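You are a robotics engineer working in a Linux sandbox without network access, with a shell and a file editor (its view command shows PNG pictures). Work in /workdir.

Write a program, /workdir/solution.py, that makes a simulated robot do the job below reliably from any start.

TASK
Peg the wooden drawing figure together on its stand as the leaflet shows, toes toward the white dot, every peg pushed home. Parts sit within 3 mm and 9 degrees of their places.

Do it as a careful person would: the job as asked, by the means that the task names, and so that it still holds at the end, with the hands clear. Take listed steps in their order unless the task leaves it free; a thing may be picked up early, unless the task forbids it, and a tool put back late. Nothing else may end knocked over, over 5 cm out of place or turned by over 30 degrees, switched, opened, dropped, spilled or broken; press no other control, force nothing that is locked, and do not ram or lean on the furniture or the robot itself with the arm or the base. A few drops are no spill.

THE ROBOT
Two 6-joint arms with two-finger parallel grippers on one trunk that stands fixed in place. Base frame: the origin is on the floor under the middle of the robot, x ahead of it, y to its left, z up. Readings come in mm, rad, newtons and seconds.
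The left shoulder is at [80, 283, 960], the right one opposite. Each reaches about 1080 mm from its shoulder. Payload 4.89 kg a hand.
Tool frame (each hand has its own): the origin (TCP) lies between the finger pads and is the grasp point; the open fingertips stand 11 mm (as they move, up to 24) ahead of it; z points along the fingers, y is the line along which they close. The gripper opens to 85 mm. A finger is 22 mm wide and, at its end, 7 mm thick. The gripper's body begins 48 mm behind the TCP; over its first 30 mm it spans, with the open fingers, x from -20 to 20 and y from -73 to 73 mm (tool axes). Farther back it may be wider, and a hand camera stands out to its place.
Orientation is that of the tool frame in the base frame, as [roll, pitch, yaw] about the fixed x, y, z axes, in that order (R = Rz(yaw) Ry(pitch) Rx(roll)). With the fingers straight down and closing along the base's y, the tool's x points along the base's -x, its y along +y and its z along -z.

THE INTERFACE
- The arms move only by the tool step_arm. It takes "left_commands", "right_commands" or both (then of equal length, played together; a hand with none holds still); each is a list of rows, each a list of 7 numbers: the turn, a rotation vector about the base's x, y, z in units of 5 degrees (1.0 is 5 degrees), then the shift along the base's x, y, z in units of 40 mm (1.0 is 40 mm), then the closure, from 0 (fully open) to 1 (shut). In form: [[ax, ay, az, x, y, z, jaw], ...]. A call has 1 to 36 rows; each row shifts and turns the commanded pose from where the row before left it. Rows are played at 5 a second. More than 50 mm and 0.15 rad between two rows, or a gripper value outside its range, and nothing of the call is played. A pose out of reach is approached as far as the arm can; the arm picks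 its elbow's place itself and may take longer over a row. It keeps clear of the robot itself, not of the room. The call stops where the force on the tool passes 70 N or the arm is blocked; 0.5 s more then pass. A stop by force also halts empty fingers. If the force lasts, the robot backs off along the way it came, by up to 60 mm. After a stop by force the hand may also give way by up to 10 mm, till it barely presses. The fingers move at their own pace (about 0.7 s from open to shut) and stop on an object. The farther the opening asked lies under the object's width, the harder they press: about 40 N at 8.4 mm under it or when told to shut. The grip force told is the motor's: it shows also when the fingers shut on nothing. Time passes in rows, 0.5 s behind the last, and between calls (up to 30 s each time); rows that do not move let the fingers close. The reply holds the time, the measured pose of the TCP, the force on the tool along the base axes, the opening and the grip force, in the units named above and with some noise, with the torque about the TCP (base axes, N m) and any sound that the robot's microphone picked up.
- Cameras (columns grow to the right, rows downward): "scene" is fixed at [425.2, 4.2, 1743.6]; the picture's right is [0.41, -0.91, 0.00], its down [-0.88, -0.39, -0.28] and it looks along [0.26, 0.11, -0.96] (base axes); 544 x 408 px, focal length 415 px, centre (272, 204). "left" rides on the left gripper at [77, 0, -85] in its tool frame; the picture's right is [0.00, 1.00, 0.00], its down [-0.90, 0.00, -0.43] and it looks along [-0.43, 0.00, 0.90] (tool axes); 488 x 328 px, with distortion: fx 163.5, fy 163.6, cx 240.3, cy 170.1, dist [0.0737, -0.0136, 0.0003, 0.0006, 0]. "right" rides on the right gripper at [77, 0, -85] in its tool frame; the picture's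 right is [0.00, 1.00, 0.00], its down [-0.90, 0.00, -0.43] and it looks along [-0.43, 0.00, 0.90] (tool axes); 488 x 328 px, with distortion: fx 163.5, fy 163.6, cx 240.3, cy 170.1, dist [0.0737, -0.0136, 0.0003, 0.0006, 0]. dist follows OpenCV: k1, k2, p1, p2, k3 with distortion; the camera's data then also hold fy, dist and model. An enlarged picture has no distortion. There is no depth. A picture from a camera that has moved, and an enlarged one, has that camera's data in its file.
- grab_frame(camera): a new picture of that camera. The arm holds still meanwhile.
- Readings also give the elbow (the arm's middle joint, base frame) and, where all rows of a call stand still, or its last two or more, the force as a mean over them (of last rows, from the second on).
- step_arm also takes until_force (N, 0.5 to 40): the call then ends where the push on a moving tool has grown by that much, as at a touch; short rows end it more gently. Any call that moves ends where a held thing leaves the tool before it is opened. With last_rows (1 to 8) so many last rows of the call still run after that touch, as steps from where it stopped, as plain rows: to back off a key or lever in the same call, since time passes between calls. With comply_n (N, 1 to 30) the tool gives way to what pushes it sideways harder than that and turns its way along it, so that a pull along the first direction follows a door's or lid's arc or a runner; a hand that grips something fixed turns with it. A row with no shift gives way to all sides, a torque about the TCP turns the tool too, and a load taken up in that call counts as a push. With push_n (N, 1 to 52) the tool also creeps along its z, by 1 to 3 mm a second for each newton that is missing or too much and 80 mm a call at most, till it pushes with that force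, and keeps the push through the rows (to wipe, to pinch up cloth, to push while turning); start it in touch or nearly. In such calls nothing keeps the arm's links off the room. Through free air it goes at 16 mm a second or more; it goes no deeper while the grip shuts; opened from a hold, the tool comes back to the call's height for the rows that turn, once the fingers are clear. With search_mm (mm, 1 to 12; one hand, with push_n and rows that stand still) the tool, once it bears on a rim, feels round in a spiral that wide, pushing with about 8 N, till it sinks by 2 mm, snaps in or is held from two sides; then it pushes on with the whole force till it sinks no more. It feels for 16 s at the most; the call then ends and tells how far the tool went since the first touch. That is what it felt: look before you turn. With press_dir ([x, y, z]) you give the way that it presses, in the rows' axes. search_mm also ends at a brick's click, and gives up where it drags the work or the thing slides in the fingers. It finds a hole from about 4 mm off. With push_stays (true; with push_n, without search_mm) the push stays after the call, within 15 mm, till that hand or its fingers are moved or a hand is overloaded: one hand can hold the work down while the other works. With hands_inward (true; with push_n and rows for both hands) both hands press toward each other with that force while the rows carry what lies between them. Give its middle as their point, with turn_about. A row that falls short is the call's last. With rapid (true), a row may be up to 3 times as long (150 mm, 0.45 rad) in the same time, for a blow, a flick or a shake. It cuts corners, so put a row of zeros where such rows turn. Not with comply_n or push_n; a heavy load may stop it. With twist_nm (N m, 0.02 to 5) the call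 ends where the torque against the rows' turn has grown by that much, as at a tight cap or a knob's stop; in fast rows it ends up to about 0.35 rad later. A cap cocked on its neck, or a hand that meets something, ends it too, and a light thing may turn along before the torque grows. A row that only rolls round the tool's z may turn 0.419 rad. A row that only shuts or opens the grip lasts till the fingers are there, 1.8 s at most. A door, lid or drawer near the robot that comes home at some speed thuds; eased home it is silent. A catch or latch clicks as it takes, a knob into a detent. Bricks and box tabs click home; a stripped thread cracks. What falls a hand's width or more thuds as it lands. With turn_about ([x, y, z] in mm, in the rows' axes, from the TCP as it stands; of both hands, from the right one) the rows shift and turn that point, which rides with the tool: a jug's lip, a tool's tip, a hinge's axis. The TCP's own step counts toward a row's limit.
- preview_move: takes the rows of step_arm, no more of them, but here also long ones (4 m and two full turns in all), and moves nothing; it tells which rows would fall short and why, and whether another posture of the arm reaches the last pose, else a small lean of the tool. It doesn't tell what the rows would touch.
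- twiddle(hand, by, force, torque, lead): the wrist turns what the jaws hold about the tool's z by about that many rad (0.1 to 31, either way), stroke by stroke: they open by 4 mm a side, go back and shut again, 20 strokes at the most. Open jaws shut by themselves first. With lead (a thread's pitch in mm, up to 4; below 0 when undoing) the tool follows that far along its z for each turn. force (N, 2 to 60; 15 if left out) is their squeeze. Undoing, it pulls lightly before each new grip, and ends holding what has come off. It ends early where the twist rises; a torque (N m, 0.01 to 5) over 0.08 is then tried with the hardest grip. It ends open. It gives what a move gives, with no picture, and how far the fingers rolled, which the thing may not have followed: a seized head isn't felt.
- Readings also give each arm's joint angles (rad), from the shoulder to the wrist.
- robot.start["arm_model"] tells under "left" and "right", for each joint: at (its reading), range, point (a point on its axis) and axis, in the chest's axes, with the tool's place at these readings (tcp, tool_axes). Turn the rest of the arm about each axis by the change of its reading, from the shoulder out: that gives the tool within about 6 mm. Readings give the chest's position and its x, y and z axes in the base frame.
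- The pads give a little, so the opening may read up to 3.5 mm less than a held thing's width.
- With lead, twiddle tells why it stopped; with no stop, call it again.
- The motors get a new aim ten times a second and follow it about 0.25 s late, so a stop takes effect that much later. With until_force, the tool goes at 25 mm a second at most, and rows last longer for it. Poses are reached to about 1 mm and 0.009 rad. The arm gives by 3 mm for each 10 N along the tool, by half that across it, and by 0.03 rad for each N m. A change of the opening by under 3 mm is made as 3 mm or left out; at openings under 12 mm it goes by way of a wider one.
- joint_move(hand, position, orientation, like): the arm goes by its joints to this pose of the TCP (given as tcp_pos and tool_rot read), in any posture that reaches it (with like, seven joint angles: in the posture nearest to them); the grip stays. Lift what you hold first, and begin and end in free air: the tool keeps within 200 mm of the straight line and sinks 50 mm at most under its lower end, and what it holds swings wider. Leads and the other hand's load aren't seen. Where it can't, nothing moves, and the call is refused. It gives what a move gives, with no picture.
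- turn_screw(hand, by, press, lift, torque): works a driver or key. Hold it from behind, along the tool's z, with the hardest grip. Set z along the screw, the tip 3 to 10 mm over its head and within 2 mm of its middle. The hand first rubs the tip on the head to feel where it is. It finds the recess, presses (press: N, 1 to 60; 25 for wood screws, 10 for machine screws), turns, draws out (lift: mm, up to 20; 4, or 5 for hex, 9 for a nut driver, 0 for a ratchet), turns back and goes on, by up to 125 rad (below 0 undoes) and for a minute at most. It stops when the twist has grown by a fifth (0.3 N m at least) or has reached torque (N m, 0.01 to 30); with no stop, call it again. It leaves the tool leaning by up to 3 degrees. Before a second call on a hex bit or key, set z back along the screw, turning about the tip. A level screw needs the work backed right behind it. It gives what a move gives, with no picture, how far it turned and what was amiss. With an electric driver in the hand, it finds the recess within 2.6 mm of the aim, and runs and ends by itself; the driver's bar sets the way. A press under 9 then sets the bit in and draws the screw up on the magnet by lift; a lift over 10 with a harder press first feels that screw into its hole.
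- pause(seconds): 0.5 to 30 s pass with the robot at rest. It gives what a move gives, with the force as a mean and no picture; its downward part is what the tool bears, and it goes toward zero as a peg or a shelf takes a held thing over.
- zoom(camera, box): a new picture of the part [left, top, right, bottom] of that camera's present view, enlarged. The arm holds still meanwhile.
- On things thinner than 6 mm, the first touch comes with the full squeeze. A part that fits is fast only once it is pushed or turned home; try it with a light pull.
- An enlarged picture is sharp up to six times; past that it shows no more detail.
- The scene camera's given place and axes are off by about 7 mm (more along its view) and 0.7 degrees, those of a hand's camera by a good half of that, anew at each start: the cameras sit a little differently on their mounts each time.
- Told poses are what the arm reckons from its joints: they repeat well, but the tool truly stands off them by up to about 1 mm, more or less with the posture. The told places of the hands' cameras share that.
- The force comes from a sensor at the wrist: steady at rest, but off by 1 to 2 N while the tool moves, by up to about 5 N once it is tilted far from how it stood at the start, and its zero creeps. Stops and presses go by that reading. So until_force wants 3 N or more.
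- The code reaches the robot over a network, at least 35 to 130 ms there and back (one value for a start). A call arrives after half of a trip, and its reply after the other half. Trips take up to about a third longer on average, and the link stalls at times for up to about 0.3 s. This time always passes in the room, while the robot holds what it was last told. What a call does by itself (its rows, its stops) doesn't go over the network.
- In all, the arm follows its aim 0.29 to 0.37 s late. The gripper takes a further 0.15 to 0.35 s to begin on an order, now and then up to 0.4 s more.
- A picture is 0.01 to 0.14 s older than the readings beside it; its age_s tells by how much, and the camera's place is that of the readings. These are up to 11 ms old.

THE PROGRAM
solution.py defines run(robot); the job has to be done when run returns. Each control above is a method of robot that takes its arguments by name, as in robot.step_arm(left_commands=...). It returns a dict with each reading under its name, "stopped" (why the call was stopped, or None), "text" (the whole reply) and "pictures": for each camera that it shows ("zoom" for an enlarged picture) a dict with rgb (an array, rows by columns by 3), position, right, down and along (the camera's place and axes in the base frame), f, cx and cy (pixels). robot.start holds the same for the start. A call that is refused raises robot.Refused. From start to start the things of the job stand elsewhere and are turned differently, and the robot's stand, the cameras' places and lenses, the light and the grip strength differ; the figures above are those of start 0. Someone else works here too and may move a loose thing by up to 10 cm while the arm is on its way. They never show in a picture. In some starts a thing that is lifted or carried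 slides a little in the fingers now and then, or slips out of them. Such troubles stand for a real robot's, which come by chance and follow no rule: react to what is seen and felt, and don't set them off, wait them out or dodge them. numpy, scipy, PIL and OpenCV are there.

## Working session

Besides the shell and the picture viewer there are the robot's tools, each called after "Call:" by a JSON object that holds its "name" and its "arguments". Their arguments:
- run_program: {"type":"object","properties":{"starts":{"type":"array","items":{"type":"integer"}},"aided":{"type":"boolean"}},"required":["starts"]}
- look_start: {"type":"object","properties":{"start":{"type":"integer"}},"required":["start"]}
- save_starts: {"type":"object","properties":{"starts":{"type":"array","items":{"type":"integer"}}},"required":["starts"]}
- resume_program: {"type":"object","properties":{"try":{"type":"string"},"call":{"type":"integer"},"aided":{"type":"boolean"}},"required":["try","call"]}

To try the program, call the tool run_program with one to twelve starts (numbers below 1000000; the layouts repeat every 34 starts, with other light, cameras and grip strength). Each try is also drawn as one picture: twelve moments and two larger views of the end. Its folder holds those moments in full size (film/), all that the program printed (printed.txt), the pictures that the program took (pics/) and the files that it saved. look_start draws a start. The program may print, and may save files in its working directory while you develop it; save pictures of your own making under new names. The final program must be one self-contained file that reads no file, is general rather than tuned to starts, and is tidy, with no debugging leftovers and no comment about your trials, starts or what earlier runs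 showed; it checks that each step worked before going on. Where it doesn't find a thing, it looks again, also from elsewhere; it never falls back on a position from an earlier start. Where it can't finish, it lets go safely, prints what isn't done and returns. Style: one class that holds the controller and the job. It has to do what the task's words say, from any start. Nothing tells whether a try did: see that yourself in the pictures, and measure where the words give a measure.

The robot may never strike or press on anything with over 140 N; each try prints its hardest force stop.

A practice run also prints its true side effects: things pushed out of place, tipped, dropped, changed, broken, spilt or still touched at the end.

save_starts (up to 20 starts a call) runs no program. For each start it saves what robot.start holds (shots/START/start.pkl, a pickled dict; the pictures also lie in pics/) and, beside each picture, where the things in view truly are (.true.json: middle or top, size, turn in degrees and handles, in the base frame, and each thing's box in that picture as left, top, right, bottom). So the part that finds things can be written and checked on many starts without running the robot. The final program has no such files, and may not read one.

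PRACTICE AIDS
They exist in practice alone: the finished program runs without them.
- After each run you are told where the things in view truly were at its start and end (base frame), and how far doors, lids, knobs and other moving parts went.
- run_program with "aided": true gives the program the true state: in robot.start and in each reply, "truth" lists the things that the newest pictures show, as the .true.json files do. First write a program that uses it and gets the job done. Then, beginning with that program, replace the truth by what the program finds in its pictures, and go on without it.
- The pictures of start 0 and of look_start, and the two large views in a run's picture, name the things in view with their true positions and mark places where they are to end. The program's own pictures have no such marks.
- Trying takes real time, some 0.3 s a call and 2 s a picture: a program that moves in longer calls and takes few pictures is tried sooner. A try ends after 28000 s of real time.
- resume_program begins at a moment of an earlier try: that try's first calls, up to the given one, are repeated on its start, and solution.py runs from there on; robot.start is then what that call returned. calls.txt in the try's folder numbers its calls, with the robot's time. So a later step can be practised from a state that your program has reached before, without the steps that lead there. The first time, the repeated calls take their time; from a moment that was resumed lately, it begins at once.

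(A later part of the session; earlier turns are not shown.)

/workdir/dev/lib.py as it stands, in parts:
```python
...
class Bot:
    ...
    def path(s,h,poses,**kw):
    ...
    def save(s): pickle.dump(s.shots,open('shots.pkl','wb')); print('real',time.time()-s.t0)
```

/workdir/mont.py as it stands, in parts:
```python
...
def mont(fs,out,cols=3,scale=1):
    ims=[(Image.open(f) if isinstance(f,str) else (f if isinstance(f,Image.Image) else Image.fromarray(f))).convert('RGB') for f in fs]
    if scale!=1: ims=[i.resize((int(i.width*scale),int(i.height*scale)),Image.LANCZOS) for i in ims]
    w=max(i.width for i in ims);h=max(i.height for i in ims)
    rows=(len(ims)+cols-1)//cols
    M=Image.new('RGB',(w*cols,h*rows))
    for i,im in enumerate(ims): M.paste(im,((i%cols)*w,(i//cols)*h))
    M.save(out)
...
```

View /workdir/pics/m1.png

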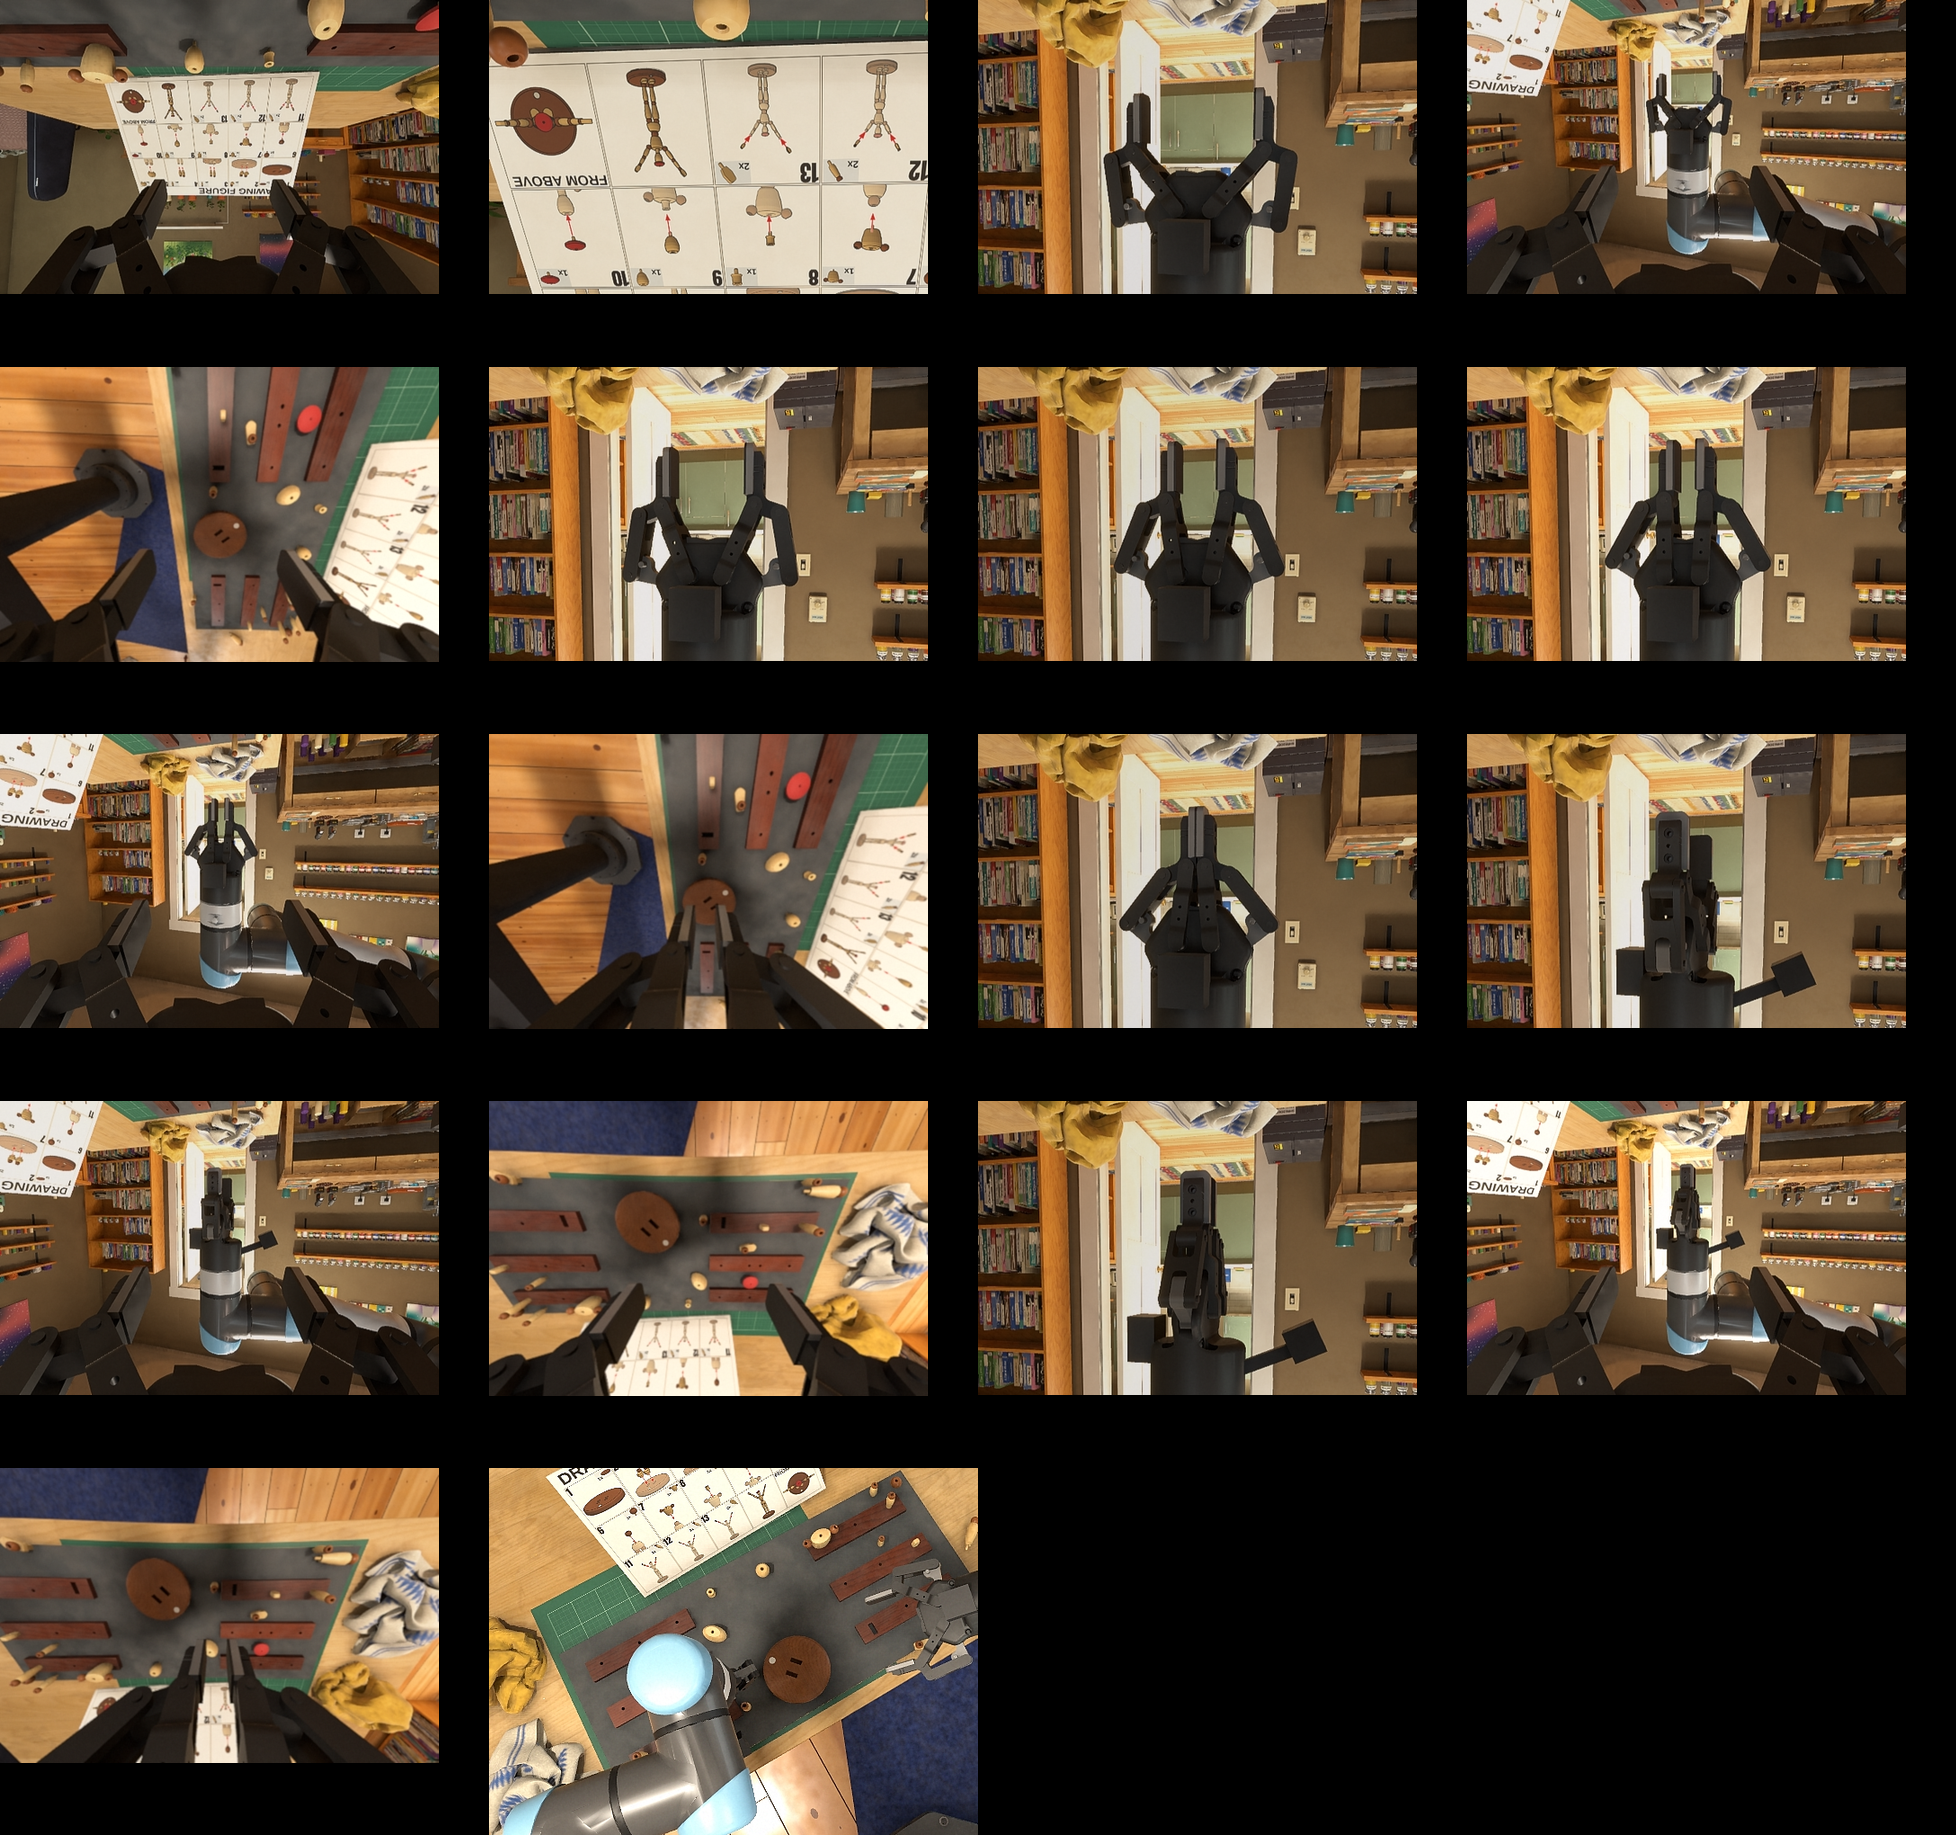

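View /workdir/pics/m2.png

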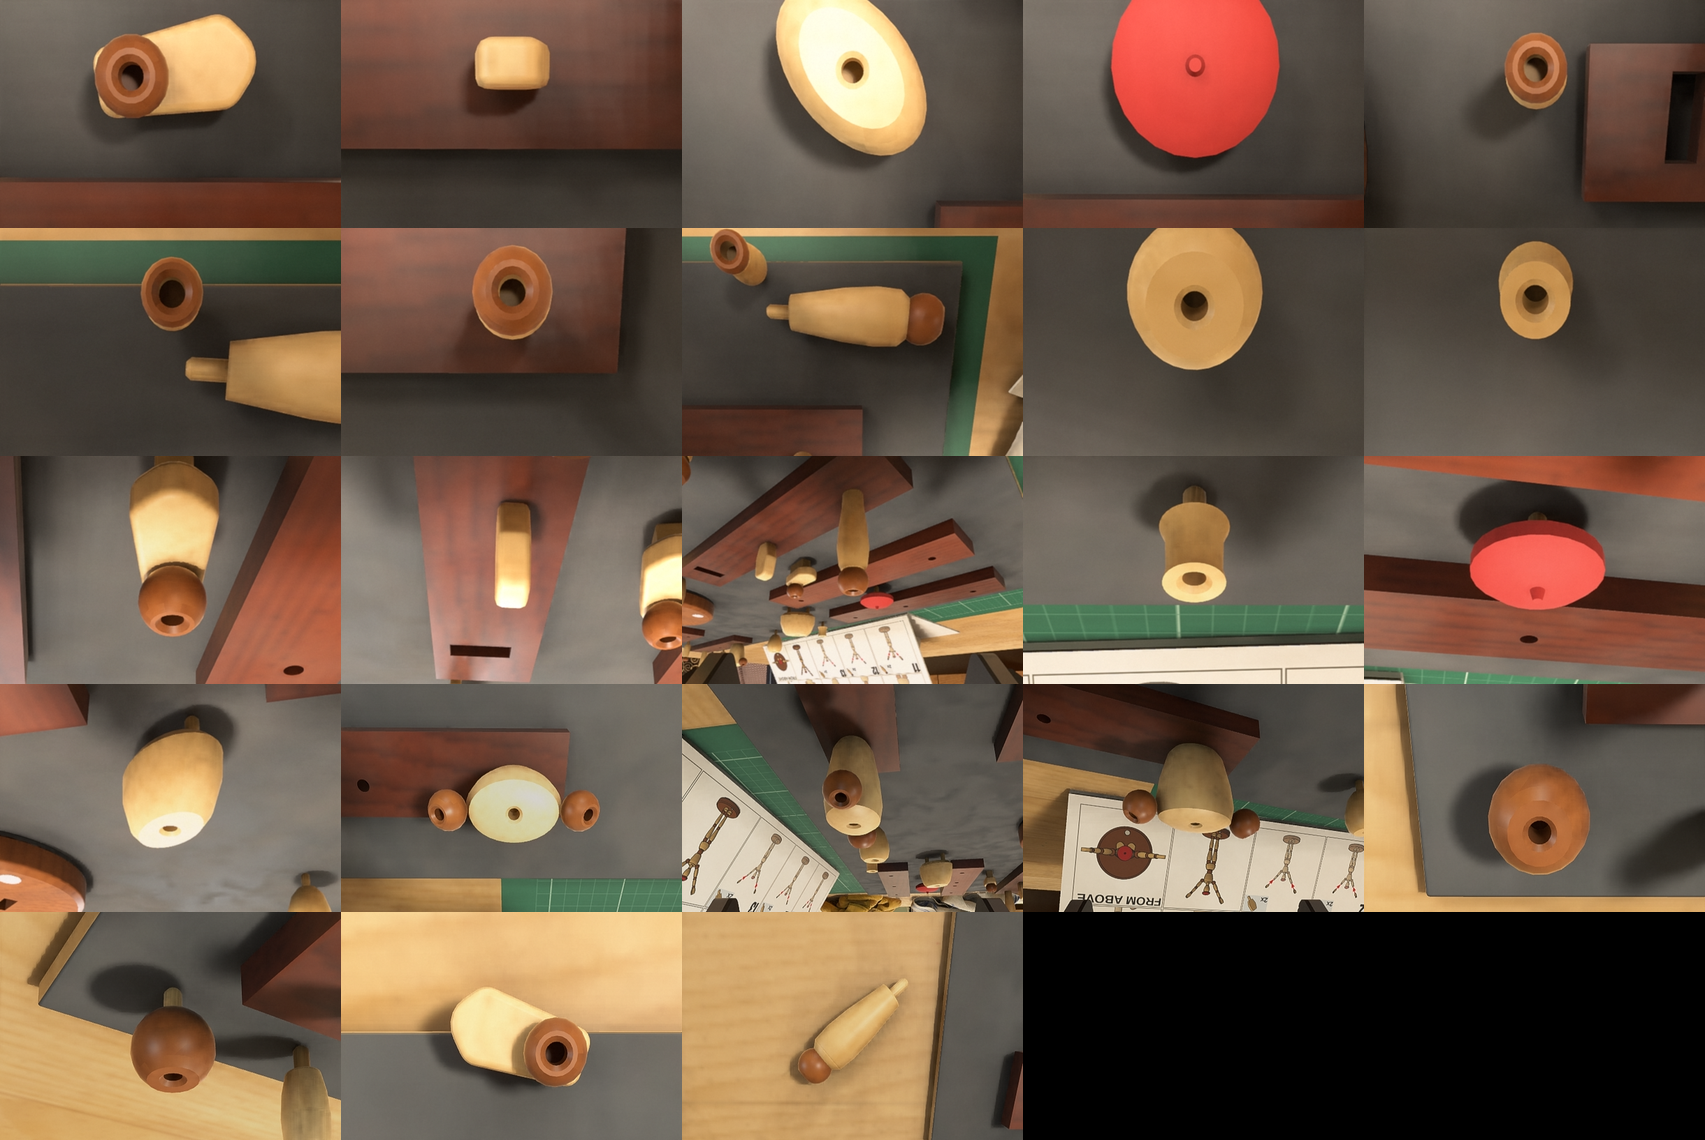

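```bash
cd /workdir; cat > dev/fitshape.py <<'EOF'
"""dev: shape + calibration fits with numerical derivatives"""
import numpy as np, cv2, pickle, sys
from types import SimpleNamespace as NS
from scipy.spatial import ConvexHull
from scipy.spatial.transform import Rotation as Rot
from scipy.optimize import least_squares
sys.path.insert(0,'/workdir'); from mont import mont
def rv(v): return Rot.from_rotvec(v).as_matrix()
def load(run):
    out=[]
    for s in pickle.load(open(f'/workdir/runs/{run}/shots.pkl','rb')):
        R=np.stack([s['right'],s['down'],s['along']],1); u,_,vt=np.linalg.svd(R)
        out.append(NS(R0=u@vt,c0=np.array(s['position']),R=u@vt,c=np.array(s['position']),f=s['f'],cx=s['cx'],cy=s['cy'],rgb=s['rgb'],img=cv2.GaussianBlur(s['rgb'].astype(np.float32),(0,0),.7),tag=s['tag'],hand=s['hand'],X=s['X'],st=s['st'],raw='dist' in s))
    return out
def setcal(v,d): v.R=v.R0@rv(d[:3]); v.c=v.c0+v.R0@d[3:]
def proj(v,X):
    P=(X-v.c)@v.R; return P[:,:2]/P[:,2:]*v.f+[v.cx-OFF,v.cy-OFF]
OFF=0.5
A=np.linspace(0,2*np.pi,40,endpoint=False)
def loft(*rings):
    return np.concatenate([np.stack([r[1]*np.cos(A),r[-1]*np.sin(A),0*A+r[0]],1) for r in rings])
def ball(c,r,lo=-1,hi=1):
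    t=np.linspace(np.arcsin(np.clip(lo,-1,1)),np.arcsin(np.clip(hi,-1,1)),17)
    return loft(*[(r*np.sin(a),r*np.cos(a)+1e-3) for a in t])+c
def samples(pieces,v,step=4):
    out=[]
    planes=[ConvexHull(p[0],qhull_options='QJ').equations if len(p)==1 else None for p in pieces]
    for k,p in enumerate(pieces):
        V=p[0]; uv=proj(v,V); i=cv2.convexHull(uv.astype(np.float32),returnPoints=False)[:,0]; j=np.roll(i,-1)
        seg=uv[j]-uv[i]; L=np.linalg.norm(seg,axis=1)+1e-9; s=np.r_[0,np.cumsum(L)]
        at=np.arange(step/2,s[-1],step); m=np.searchsorted(s,at)-1; w=((at-s[m])/L[m])[:,None]
        X=V[i[m]]*(1-w)+V[j[m]]*w; n=seg[m][:,::-1]*[1,-1]/L[m][:,None]
        u=proj(v,X)
        n*=np.sign(((u-uv.mean(0))*n).sum(1))[:,None]
        ok=(u[:,0]>6)&(u[:,0]<v.img.shape[1]-6)&(u[:,1]>6)&(u[:,1]<v.img.shape[0]-6)
        if len(p)>1:
            N=p[1][i[m]]; d=v.c-X; ok&=(N*d).sum(1)/np.linalg.norm(d,axis=1)>.1
        for k2,E in enumerate(planes):
            if E is None or k2==k or (len(p)>1 and k2==p[2]): continue
            a=E[:,:3]@v.c+E[:,3]-.05; b=(X-v.c)@E[:,:3].T; t=-a/b
            tin=np.where(b<0,t,-1e9).max(1); tout=np.where(b>0,t,1e9).min(1)
            ok&=~(tin<np.minimum(tout,1))
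        out.append((k,i[m][ok],j[m][ok],w[ok],n[ok],u[ok]))
    return out
def search(v,u,n,reach):
    ts=np.arange(-reach-1,reach+1.01,.5); P=(u[:,None]+ts[None,:,None]*n[:,None]).astype(np.float32)
    pr=cv2.remap(v.img,P[...,0],P[...,1],cv2.INTER_CUBIC,borderMode=cv2.BORDER_REPLICATE)
    g=np.linalg.norm(pr[:,2:]-pr[:,:-2],axis=2); t=ts[1:-1]
    pk=np.zeros_like(g,bool); pk[:,1:-1]=(g[:,1:-1]>=g[:,2:])&(g[:,1:-1]>=g[:,:-2])
    sc=g*pk*np.exp(-.5*(t/reach)**2); b=np.clip(sc.argmax(1),1,len(t)-2); r=np.arange(len(u))
    g0,g1,g2=g[r,b-1],g[r,b],g[r,b+1]
    return t[b]+.25*(g2-g0)/np.maximum(2*g1-g0-g2,1e-6), np.clip((sc[r,b]-4)/12,0,1)
def draw(v,pieces,scale=1.5):
    im=cv2.resize(v.rgb,None,fx=scale,fy=scale,interpolation=cv2.INTER_CUBIC)
    for k,i,j,w,n,u in samples(pieces,v):
        for p in (u+.5)*scale-.5: cv2.circle(im,(int(p[0]*16),int(p[1]*16)),12,(0,255,255),-1,cv2.LINE_AA,4)
    return im
def fit(x,sig,build,views,reaches,verbose=True):
    """build(x,k) sets the camera of view k and returns the pieces in the base frame"""
    x0=np.array(x,float); x=x0.copy(); sig=np.array(sig,float)
    for reach in reaches:
        M=[]
        for k,v in enumerate(views):
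            pcs=build(x,k); px=v.f/((pcs[0][0].mean(0)-v.c)@v.R[:,2]); m=[]
            for kk,i,j,w,n,u in samples(pcs,v):
                if len(u)==0: continue
                t,q=search(v,u,n,max(1.5,reach*px)); m.append((kk,i,j,w,n,u+t[:,None]*n,q))
            M.append((px,m))
        def res(x,per=False):
            o=[]
            for k,v in enumerate(views):
                pcs=build(x,k); px,m=M[k]
                o.append(np.concatenate([((proj(v,pcs[kk][0][i]*(1-w)+pcs[kk][0][j]*w)-e)*n).sum(1)/px*q for kk,i,j,w,n,e,q in m]))
            return o if per else np.concatenate(o)
        for it in range(2):
            r=res(x); J=np.stack([(res(x+np.eye(len(x))[i]*sig[i]*1e-3)-r)/1e-3 for i in range(len(x))],1)
            for _ in range(6):
                d=np.zeros(len(x)) if _==0 else d
                W=1/(1+((r+J@d)/(reach*.3))**2)**2/.3**2
                d=-np.linalg.solve(J.T@(J*W[:,None])+np.eye(len(x)),J.T@(W*r)+(x-x0)/sig)
            x=x+d*sig
    if verbose: print('med res',np.round([np.median(np.abs(r)) for r in res(x,True)],3))
    return x
def place(pieces,R,t): return [(p[0]@R.T+t,)+((p[1]@R.T,p[2]) if len(p)>1 else ()) for p in pieces]
def flat(V,owner=0): return (V,np.tile([0,0,1.],(len(V),1)),owner)
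def rect(x,a,b,z): return np.array([[x-a,-b,z],[x+a,-b,z],[x+a,b,z],[x-a,b,z]],float)
def stand(p):
    R,r,zc,sx,a,b,sy,dy,dr,dz=p
    return [(loft((-20,R),(-zc,R),(0,r)),),flat(rect(-sx,a,b,0)+[0,sy,0]),flat(rect(sx,a,b,0)+[0,sy,0]),flat(loft((dz,dr))+[0,dy,0])]
if __name__=='__main__':
    V=[v for v in load('006_start1') if v.tag=='cal']
    p0=[62,59,3,12.5,4.2,11.2,0,50,6,.2]
    def build(x,k):
        v=V[k]; setcal(v,x[4:10] if v.hand=='left' else x[10:16])
        return place(stand(x[16:26]),rv([0,0,x[3]]),x[:3]+(x[26+3*k:29+3*k] if len(x)>26 else 0))
    x=np.r_[689,54,758,np.radians(131-180),np.zeros(12),p0]
    s=np.r_[3,3,.3,.05,[.01]*3,[4]*3,[.01]*3,[4]*3,.1,[1]*9]
    s0=s.copy(); s0[16:]=1e-4; s0[23]=3;s0[22]=3
    x=fit(x,s0,build,V,[6,4,3,2])
    x=fit(x,s,build,V,[2,1.5,1,.7,.7])
    np.set_printoptions(suppress=True,precision=4,linewidth=150)
    print(x[:4],np.degrees(x[3]),'\n',x[4:10],'\n',x[10:16],'\n',x[16:])
    np.save('/workdir/dev/cal1.npy',x[4:16])
    x=fit(np.r_[x,np.zeros(3*len(V))],np.r_[s,np.ones(3*len(V))*.3],build,V,[1,.7,.5])
    print(x[:4],np.degrees(x[3]),'\n',x[4:10],'\n',x[10:16],'\n',x[16:26]); print(x[26:].reshape(-1,3).round(2).tolist())
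    mont([draw(V[k],build(x,k),1.2) for k in (0,4,7,9,12,18)],'/workdir/pics/m1.png',3)
EOF
time python3 dev/fitshape.py
```

```text
med res [0.199 0.206 0.137 0.158 0.362 0.263 0.282 0.302 0.118 0.278 0.188 0.191
 0.131 0.122 0.285 0.275 0.362 0.084 0.346]
med res [0.22  0.245 0.12  0.153 0.238 0.157 0.132 0.199 0.09  0.199 0.158 0.139
 0.079 0.082 0.068 0.119 0.128 0.071 0.17 ]
[688.7595  53.6855 758.6719  -0.8447] -48.397540578277585 
 [-0.0058 -0.0048  0.0005 -0.0424 -0.4538 14.5022] 
 [-0.0076  0.0044 -0.0036 -2.3809 -2.5451 -7.3833] 
 [62.0187 57.7276  3.3398 12.4983  4.1079 11.0599  5.8774 48.014   6.099   0.0083]
med res [0.063 0.064 0.054 0.065 0.141 0.128 0.076 0.096 0.08  0.164 0.062 0.063 0.067 0.064 0.04  0.041 0.049 0.065 0.068]
[688.712   53.6896 758.5257  -0.8477] -48.5699086917454 
 [-0.008  -0.0052 -0.0013  0.1029 -1.1269 14.5917] 
 [-0.0076  0.0024  0.     -1.9601 -2.5959 -7.2765] 
 [62.0231 57.8231  3.2156 12.5023  4.0817 11.0766  5.9639 48.0022  6.0963  0.1838]
[[-0.52, 0.11, 0.19], [-0.36, 0.35, 0.53], [-0.17, -0.3, 0.28], [0.08, -0.03, 0.3], [0.2, 0.08, -0.48], [-0.19, -0.34, -0.14], [0.08, 0.09, -0.22], [-0.59, 0.19, -0.35], [0.18, -0.1, 0.0], [0.43, 0.14, -0.39], [0.04, -0.19, -0.1], [0.25, 0.03, -0.04], [0.04, -0.08, -0.0], [0.12, -0.04, -0.12], [0.03, 0.06, 0.18], [0.24, -0.17, 0.07], [0.12, 0.24, 0.26], [0.07, -0.24, -0.11], [-0.06, 0.2, 0.01]]
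real	0m5.053s
user	0m7.135s
sys	0m0.217s
```

View /workdir/pics/m1.png

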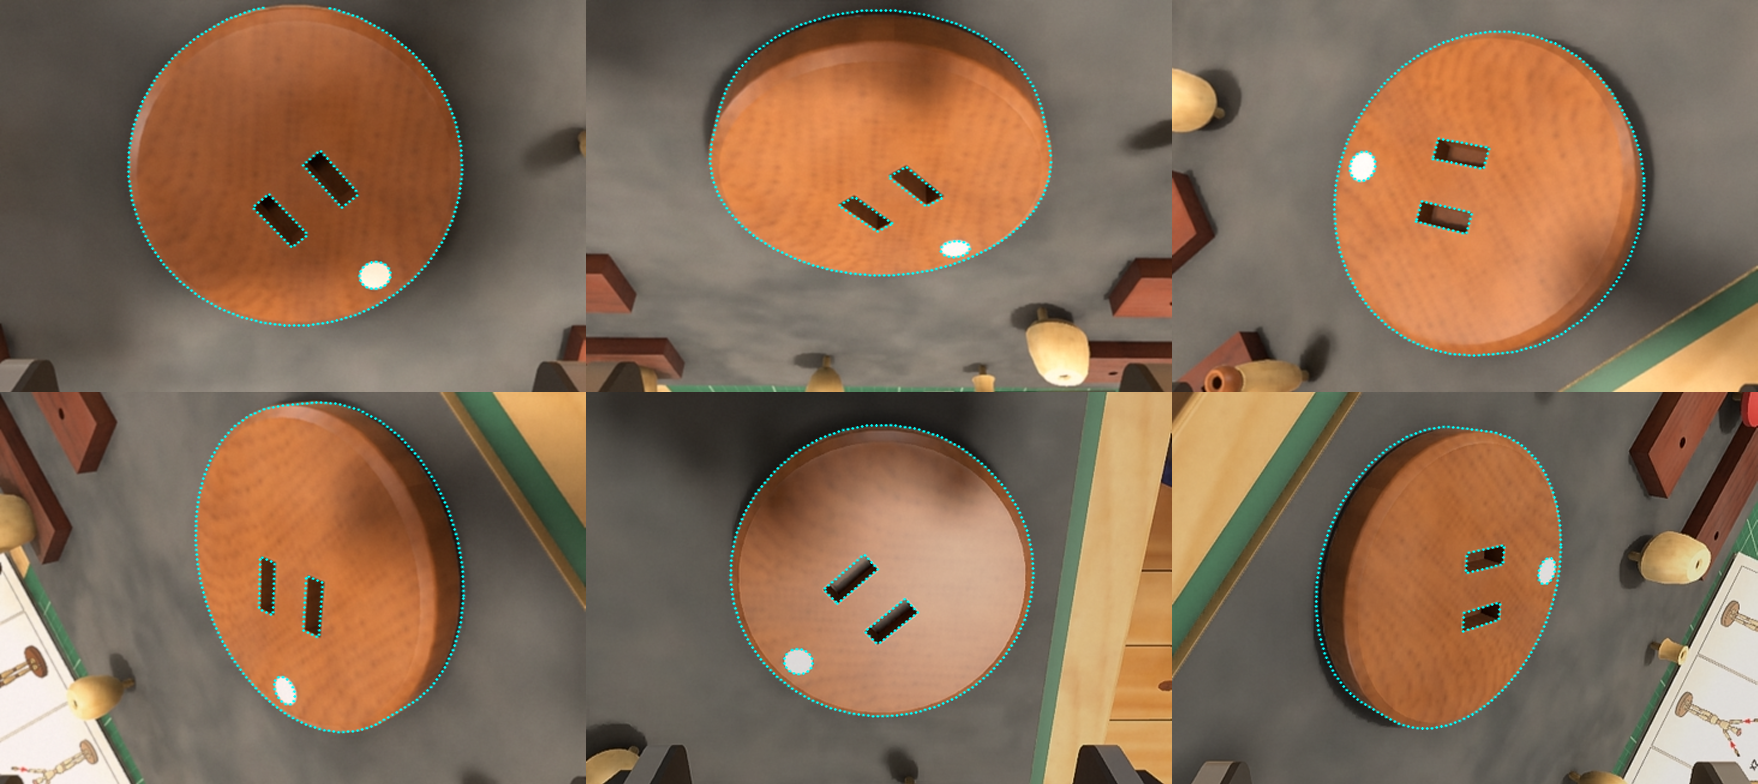

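```bash
cd /workdir
cat > dev/fitparts.py <<'EOF'
from fitshape import *
np.set_printoptions(suppress=True,precision=2,linewidth=170)
cal=np.load('/workdir/dev/cal1.npy')
ALL=[v for v in load('005_start1')+load('006_start1') if not v.raw and v.hand!='scene']
for v in ALL: setcal(v,cal[:6] if v.hand=='left' else cal[6:])
def peg(x=0,r=2.45,rt=1.7,zc=1.2): return (loft((-8,rt),(-8+zc,r),(0,r))+[x,0,0],)
def hole(z,owner,r=2.55,d=1.3):
    V=loft((z-d,r)); N=np.stack([-np.cos(A),-np.sin(A),0*A+1],1)/2**.5
    return (V,N,owner)
def limb(h):
    def f(p):
        r0,z1,r1,z2,r2,z3,r3,zc,rb,pr,hr,hd=p
        return [(loft((0,r0),(z1,r1),(z2,r2),(z3,r3)),),(ball([0,0,zc],rb,(z3-1.5-zc)/rb,(h-zc)/rb),),peg(r=pr),hole(h,1,hr,hd)]
    return f
def rounded(P,r):
    S=ball([0,0,0],r)[::3]; return (P[:,None]+S[None]).reshape(-1,3)
def foot(p):
    w0,y0,w1,y1,w2,y2,zt0,zt1,zt2,r,zc,rb,a,b,ty,hr,hd,w3,y3=p
    P=np.array([[s*w,y,z] for s in(-1,1) for w,y,zt in((w0,y0,zt0),(w1,y1,zt1),(w2,y2,zt2),(w3,y3,zt0)) for z in (r,zt)])
    return [(rounded(P,r),),(ball([0,0,zc],rb,-.85,(22-zc)/rb),),(np.r_[rect(0,a,b,-8),rect(0,a,b,0)]+[0,ty,0],),hole(22,1,hr,hd)]
def hand(p):
    w0,w1,z1,w2,t0,t1,t2,r,w3,z3=p
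    P=np.array([[s*w,u*t,z] for s in(-1,1) for u in (-1,1) for w,t,z in((w0,t0,r),(w1,t1,z1),(w3,t2,z3),(w2,t2,28-r))])
    return [(rounded(P,r),)]
def pelvis(p):
    return [(loft((0,p[0],p[1]),(p[2],p[3],p[4]),(p[5],p[6],p[7]),(30,p[8],p[9])),),peg(-p[10]),peg(p[10]),hole(30,0,p[11],p[12])]
def chest(p):
    out=[(loft((0,p[0],p[1]),(p[2],p[3],p[4]),(p[5],p[6],p[7]),(50,p[8],p[9])),),hole(50,0)]
    for s in(-1,1):
        R=rv([0,s*np.radians(p[13]),0])
        out+=place([(ball([0,0,0],p[12],-1,p[14]/p[12]),),hole(p[14],len(out))],R,[s*p[10],0,p[11]])
    return out
def neck(p): return [(loft((0,p[0]),(p[1],p[2])),),(loft((p[1],p[2]),(16,p[3])),),peg(0,*p[4:7]),hole(16,1,*p[7:9])]
def head(p): return [(loft((0,p[0]),(p[1],p[2]),(p[3],p[4]),(p[5],p[6]),(32,p[7])),),peg(0,*p[8:11]),hole(32,0,*p[11:13])]
def waist(p): return [(ball([0,0,p[0]],p[1],-p[0]/p[1],(20-p[0])/p[1]),),peg(0,p[2]),hole(20,0,*p[3:5])]
def beret(p): return [(loft((0,p[0]),(p[1],p[2]),(p[3],p[4]),(p[5],p[6])),),(loft((p[5],p[7]),(14,p[8])),),peg()]
Z=738.4
JOBS={
'shin':(limb(57),[5,22,7.2,36,7.8,46,6.2,51,7.5,2.45,2.55,1.3],[([690,363,Z+10],0,0)]),
'upper':(limb(45),[5,16,7.2,27,7.2,35,5.6,39.5,6.8,2.45,2.55,1.3],[([674,166,Z+8],0,0)]),
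'forearm':(limb(36),[4.5,13,6,20,6,27,4.8,31.5,6,2.45,2.55,1.3],[([614,348,Z+8],0,0)]),
'thigh':(limb(62),[6.5,28,9.8,42,10.5,50,9,55,8.7,2.45,2.55,1.3],[([630,386,747.4],177,86),([750,-377,739.4],44,86)]),
'foot':(foot,[4,-6,7,18,1.5,24,7.5,6,5,2,15.5,7.5,3.9,10.9,6,2.55,1.3,5,-4],[([738,262,Z+8],9,0),([611,-172,Z+8],163,0)]),
'hand':(hand,[3.5,6,11,4.5,2.5,2.5,2.5,1.5,5.3,20],[([690,285,Z+10],90,0)]),
'pelvis':(pelvis,[20,13,6,22.5,14.5,18,22,14,16,10.5,12.5,2.55,1.3],[([823,155,Z+8],44,0)]),
'chest':(chest,[14,10,20,20,13.5,40,23,14.5,20,12,31,42,8.5,40,7],[([879,-107,Z+10],90,0)]),
'neck':(neck,[7.5,5,6,6,2.45,1.7,1.2,2.55,1.3],[([897,125,Z+8],0,0)]),
'head':(head,[6,8,10.5,20,13.2,27,12.5,9,2.45,1.7,1.2,2.55,1.3],[([883,19,Z+8],0,0)]),
'waist':(waist,[10,11,2.45,2.55,1.3],[([913,-300,Z+8],0,0)]),
'beret':(beret,[12,2,17,6,17.5,11,4,2,1.5],[([829,279,Z+8],0,0)])}
def run(name):
    f,p0,inst=JOBS[name]; n=len(p0)
    V=[v for v in ALL if v.tag==name]; who=[int(np.argmin([np.linalg.norm(np.array(v.X)-i[0]) for i in inst])) for v in V]
    poses=[];sig=[]
    for c,yaw,tilt in inst:
        c=np.array(c,float)
        if tilt:
            best=None
            yaw={177:105,44:175}[yaw]
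        poses+=[*c,np.radians(yaw),np.radians(tilt)]; sig+=[2,2,.5 if tilt else .15,.1,.03 if tilt else 1e-5]
    def build(x,k):
        q=x[n+5*who[k]:][:5]; R=rv([0,0,q[3]])@rv([0,q[4],0]); t=q[:3]+x[n+5*len(inst)+3*k:][:3]
        if name=='thigh': t=t-R@[0,0,27]
        if name=='foot': t=t-R@[0,9,0]
        return place(f(x[:n]),R,t)
    x=np.r_[p0,poses,np.zeros(3*len(V))]
    x=fit(x,np.r_[np.ones(n)*1e-3,sig,np.ones(3*len(V))*.1],build,V,[4,3,2],False)
    x=fit(x,np.r_[np.ones(n)*.7,sig,np.ones(3*len(V))*.25],build,V,[2,1.5,1],False)
    x=fit(x,np.r_[np.ones(n)*1.5,sig,np.ones(3*len(V))*.15],build,V,[1,.7,.5,.4,.3])
    print(name,x[:n],x[n:n+5*len(inst)])
    ims=[]
    for k,v in enumerate(V):
        pcs=build(x,k); u=proj(v,np.concatenate([p[0] for p in pcs])); c=(u.min(0)+u.max(0))/2; h=np.ptp(u,axis=0).max()/2+10
        sc=150/h; im=draw(v,pcs,sc); ims.append(cv2.getRectSubPix(im,(300,300),tuple(np.round(np.clip(c,0,[487,327])*sc))))
    return ims
if __name__=='__main__':
    ims=[]
    for nm in sys.argv[1:] or JOBS: ims+=run(nm)
    mont(ims,'/workdir/pics/m1.png',6)
EOF
time OMP_NUM_THREADS=1 python3 dev/fitparts.py shin upper forearm thigh neck head waist beret
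```

```text
med res [0.05 0.03 0.06]
shin [ 4.84 22.45  7.39 35.53  8.03 45.88  6.63 51.28  7.45  2.45  2.47  1.29] [689.45 362.78 748.37   0.04   0.  ]
med res [0.05 0.03]
upper [ 5.55 15.68  7.72 26.75  7.07 34.78  5.5  40.44  6.6   2.63  2.52  1.42] [673.32 165.88 746.38  -0.14   0.  ]
med res [0.03 0.02]
forearm [ 6.02 12.51  6.2  19.96  5.57 27.12  4.92 32.52  5.86  2.63  2.51  1.34] [613.4  347.89 746.29   0.01   0.  ]
med res [0.01 0.   0.03 0.  ]
thigh [ 6.   27.72 10.35 42.02 10.65 47.64  8.91 54.39  9.4   2.54  2.59  1.37] [ 629.59  385.98  748.24    1.52    1.59  746.   -376.63  739.11    2.97    1.48]
med res [0.01 0.02 0.01]
neck [7.38 6.52 6.14 6.65 2.59 1.67 1.15 2.51 1.3 ] [896.02 124.75 746.26  -0.17  -0.  ]
med res [0.03 0.02 0.03 0.02]
head [ 4.08  7.24  9.92 22.6  13.16 28.91 11.9   8.85  2.61  1.79  1.    2.52  1.4 ] [882.28  18.6  746.21  -0.04  -0.  ]
med res [0.04 0.03 0.03]
waist [10.78 11.44  2.59  2.51  1.34] [ 913.6  -300.75  746.79   -0.54   -0.  ]
med res [0.02 0.04 0.03]
beret [12.    2.56 17.56  6.84 17.63 11.03  4.    2.12  1.45] [828.71 278.61 748.35  -0.05  -0.  ]
real	0m6.437s
user	0m6.141s
sys	0m0.280s
```

View /workdir/pics/m1.png

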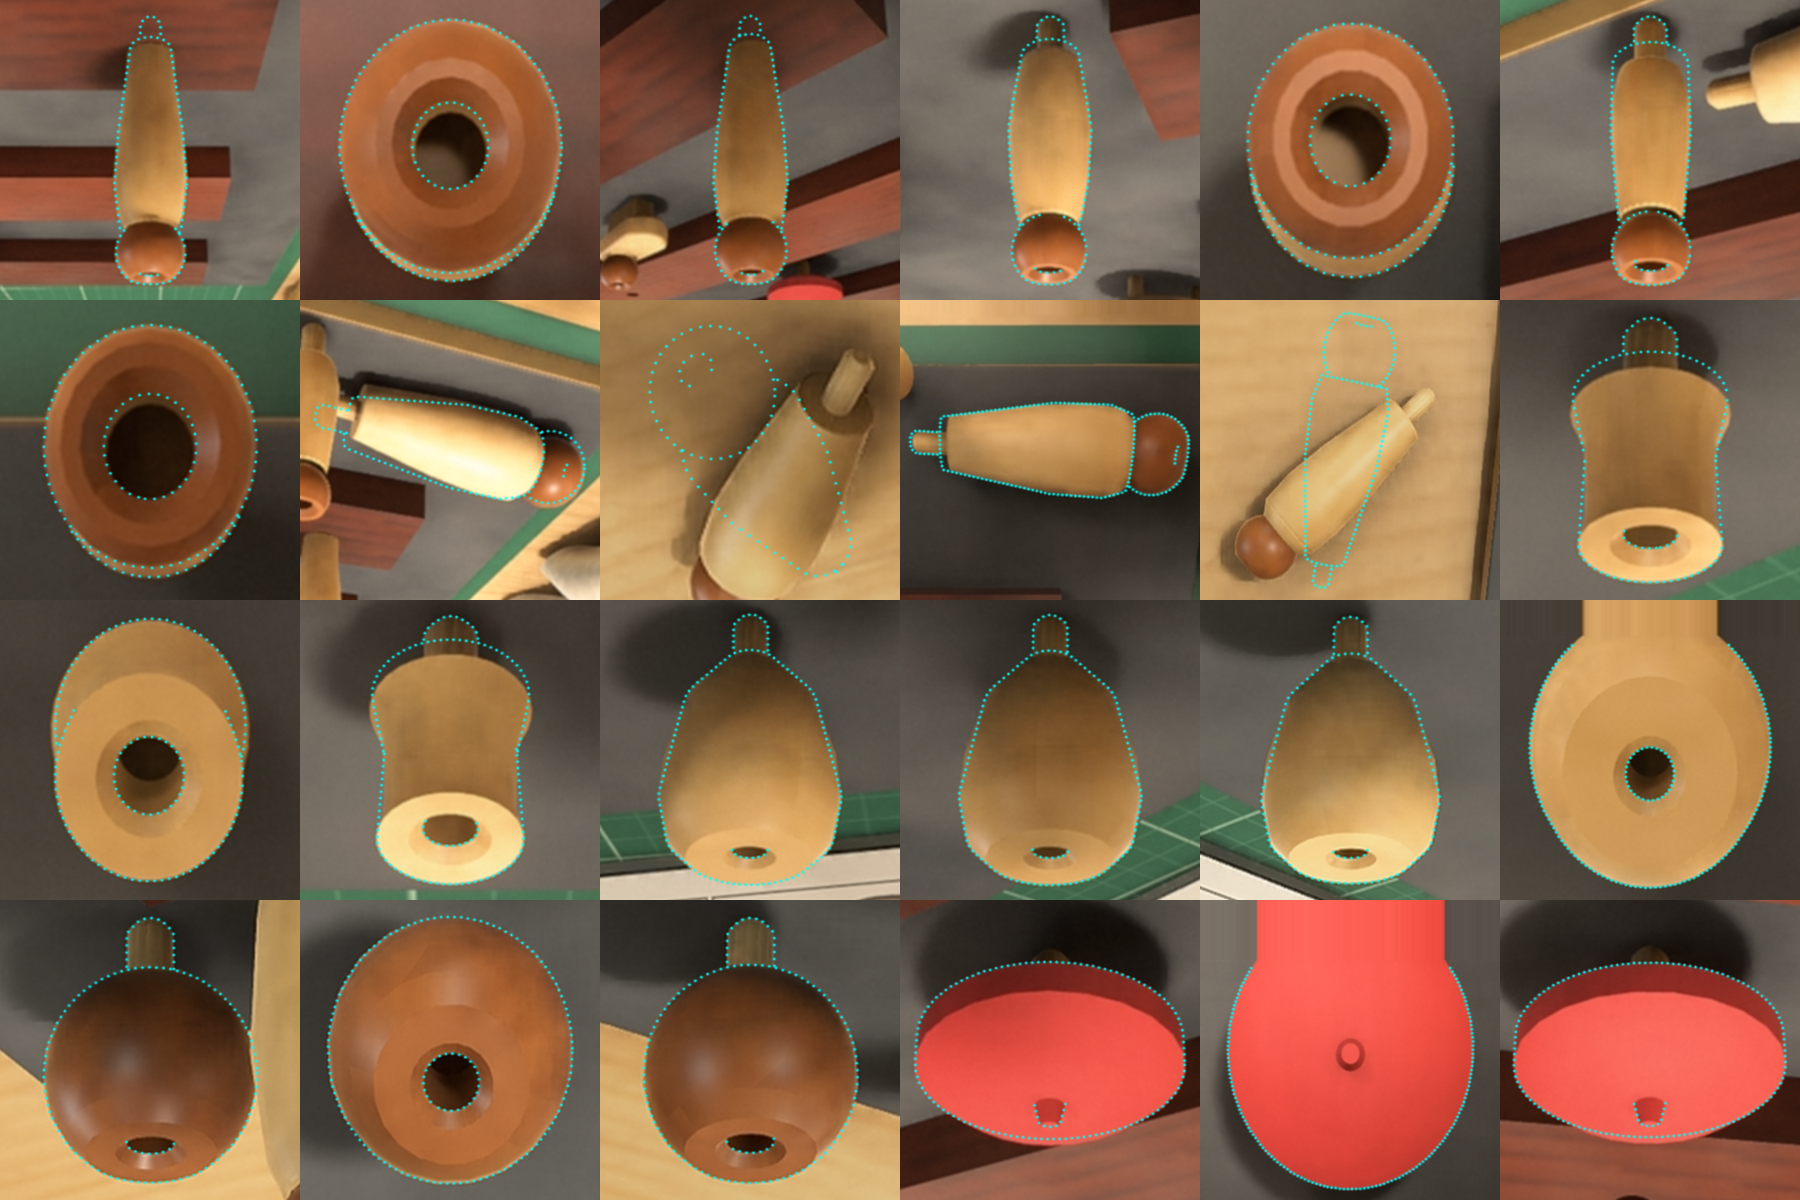

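```bash
cd /workdir; python3 - <<'EOF'
s=open('dev/fitparts.py').read()
s=s.replace("def peg(x=0,r=2.45,rt=1.7,zc=1.2): return (loft((-8,rt),(-8+zc,r),(0,r))","def peg(x=0,r=2.55,rt=1.7,zc=1.2): return (loft((-10,rt),(-10+zc,r),(0,r))")
s=s.replace("r0,z1,r1,z2,r2,z3,r3,zc,rb,pr,hr,hd=p","r0,z1,r1,z2,r2,z3,r3,zc,rb,pr,hr,hd,z0=p").replace("loft((0,r0),(z1,r1),(z2,r2),(z3,r3))","loft((z0,r0),(z1,r1),(z2,r2),(z3,r3))")
s=s.replace("(22-zc)","(20-zc)").replace("rect(0,a,b,-8)","rect(0,a,b,-10)").replace("hole(22,1","hole(20,1").replace("28-r","26-r")
s=s.replace("(30,p[8],p[9])","(28,p[8],p[9])").replace("hole(30,0,p[11]","hole(28,0,p[11]").replace("(50,p[8],p[9])),),hole(50,0)","(48,p[8],p[9])),),hole(48,0)")
s=s.replace("(loft((0,p[0]),(p[1],p[2])),),(loft((p[1],p[2]),(16,p[3])),),peg(0,*p[4:7]),hole(16","(loft((p[9],p[0]),(p[1],p[2])),),(loft((p[1],p[2]),(14,p[3])),),peg(0,*p[4:7]),hole(14")
s=s.replace("loft((0,p[0]),(p[1],p[2]),(p[3],p[4]),(p[5],p[6]),(32,p[7])),),peg(0,*p[8:11]),hole(32","loft((0,p[0]),(p[1],p[2]),(p[3],p[4]),(p[5],p[6]),(p[13],p[14]),(30,p[7])),),peg(0,*p[8:11]),hole(30")
s=s.replace("(20-p[0])/p[1]),),peg(0,p[2]),hole(20","(18-p[0])/p[1]),),peg(0,p[2]),hole(18").replace("(14,p[8])","(12,p[8])")
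a=s.index("JOBS={"); b=s.index("def run(")
s=s[:a]+'''JOBS={
'shin':(limb(55),[4.9,20,7.4,33.5,8,44,6.6,49.3,7.45,2.55,2.55,1.3,0],[([689.5,362.8,Z+12],0,0)]),
'upper':(limb(43),[5.3,14,7.4,25,7.2,33,5.5,38.4,6.6,2.55,2.55,1.3,0],[([673.3,165.9,Z+10],0,0)]),
'forearm':(limb(34),[5,11,6.2,18,5.8,25,4.9,30.5,5.9,2.55,2.55,1.3,0],[([613.4,347.9,Z+10],0,0)]),
'thigh':(limb(60),[6,26,10,40,10.6,46,8.9,52.4,9.4,2.55,2.55,1.3,0],[([630,386,747.4],177,86),([750,-377,739.4],44,86)]),
'foot':(foot,[4,-6,7,18,1.5,24,6.5,5,4,2,14.5,7.5,3.9,10.9,6,2.55,1.3,5,-4],[([738,262,Z+10],9,0),([611,-172,Z+10],163,0)]),
'hand':(hand,[3.5,6,10,4.5,2.5,2.5,2.5,1.5,5.3,18],[([689.5,285,Z+12],90,0)]),
'pelvis':(pelvis,[20,13,4,22.5,14.5,14,22,14,16,10.5,12.5,2.55,1.3],[([822.5,155,Z+10],44,0)]),
'chest':(chest,[14,10,20,20,13.5,38,23,14.5,20,12,31,40,8.5,40,7],[([879,-107,Z+12],90,0)]),
'neck':(neck,[7.5,4.5,6.1,6.6,2.55,1.7,1.2,2.55,1.3,0],[([896,124.8,Z+10],0,0)]),
'head':(head,[5,5,9.9,15,12.9,21,13.2,8.85,2.55,1.7,1.2,2.55,1.3,27,11.9],[([882.3,18.6,Z+10],0,0)]),
'waist':(waist,[8.8,11.4,2.55,2.55,1.3],[([913.6,-300.7,Z+10],0,0)]),
'beret':(beret,[12,1,17.5,5,17.6,9,8,2.1,1.5],[([828.7,278.6,Z+10],0,0)])}
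'''+s[b:]
s=s.replace("{177:105,44:175}","{177:93,44:-46}").replace("R@[0,0,27]","R@[0,0,25]")
open('dev/fitparts.py','w').write(s)
EOF
OMP_NUM_THREADS=1 python3 dev/fitparts.py shin upper forearm thigh neck head waist beret >/tmp/o; grep -v med /tmp/o; cp pics/m1.png pics/m2.png;  OMP_NUM_THREADS=1 python3 dev/fitparts.py foot hand pelvis chest
```

```text
shin [ 5.13 20.38  7.39 32.9   8.12 45.42  6.38 48.88  7.73  2.56  2.27  1.94 -0.05] [689.61 362.77 750.28  -0.02   0.  ]
upper [ 5.75 13.83  7.74 24.79  7.06 33.01  5.62 38.69  6.6   2.62  2.53  2.09 -0.02] [673.33 165.88 748.06   0.45   0.  ]
forearm [ 5.34 10.53  6.22 17.98  5.59 25.07  4.94 30.6   5.86  2.62  2.52  1.27  0.39] [613.41 347.87 748.11   0.02   0.  ]
thigh [ 6.46 25.52 10.33 41.86 10.67 46.27  7.56 52.06  9.28  2.6   2.44  0.7  -0.31] [ 629.26  385.98  747.74    1.51    1.5   750.83 -377.97  739.55   -0.86    1.5 ]
neck [ 7.59  4.29  5.86  6.66  2.59  1.66  1.15  2.51  1.28 -0.16] [896.03 124.75 748.13   0.04   0.  ]
head [ 5.62  4.97  9.6  14.92 12.6  21.09 13.11  9.1   2.61  1.63  1.22  2.52  1.24 27.06 11.88] [882.2   18.62 748.16   0.06  -0.  ]
waist [ 8.82 11.45  2.59  2.51  1.3 ] [ 913.73 -300.75  748.55   -0.04   -0.  ]
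beret [12.    1.08 17.55  5.35 17.62  9.02  8.    2.19  1.59] [828.62 278.63 749.99   0.02  -0.  ]
med res [0.04 0.04 0.04 0.03 0.06 0.03 0.05 0.03]
foot [ 3.72 -5.41  6.32 19.08  1.63 23.21  6.3   6.28  6.23  2.67 14.43  7.48  3.95 10.87  6.29  2.51  1.15  4.29 -4.45] [ 738.01  262.64  748.42    0.15    0.    611.04 -172.01  748.72    2.84    0.  ]
med res [0.06 0.06 0.02 0.03]
hand [ 3.05  5.43 10.18  3.08  1.94  1.91  1.91  2.19  4.63 18.07] [689.55 284.62 750.03   1.57  -0.  ]
med res [0.02 0.03 0.03 0.02]
pelvis [17.79 12.5   3.95 22.72 14.54 13.8  22.08 14.14 14.39  9.24 12.63  2.51  1.18] [822.38 154.67 747.96   0.76  -0.  ]
med res [0.05 0.04 0.06 0.06 0.04]
chest [13.28  8.89 18.87 20.08 13.54 34.81 21.7  14.93 17.42 10.47 29.13 38.58  8.49 40.27  8.83] [ 880.02 -107.45  750.26    1.57    0.  ]
```

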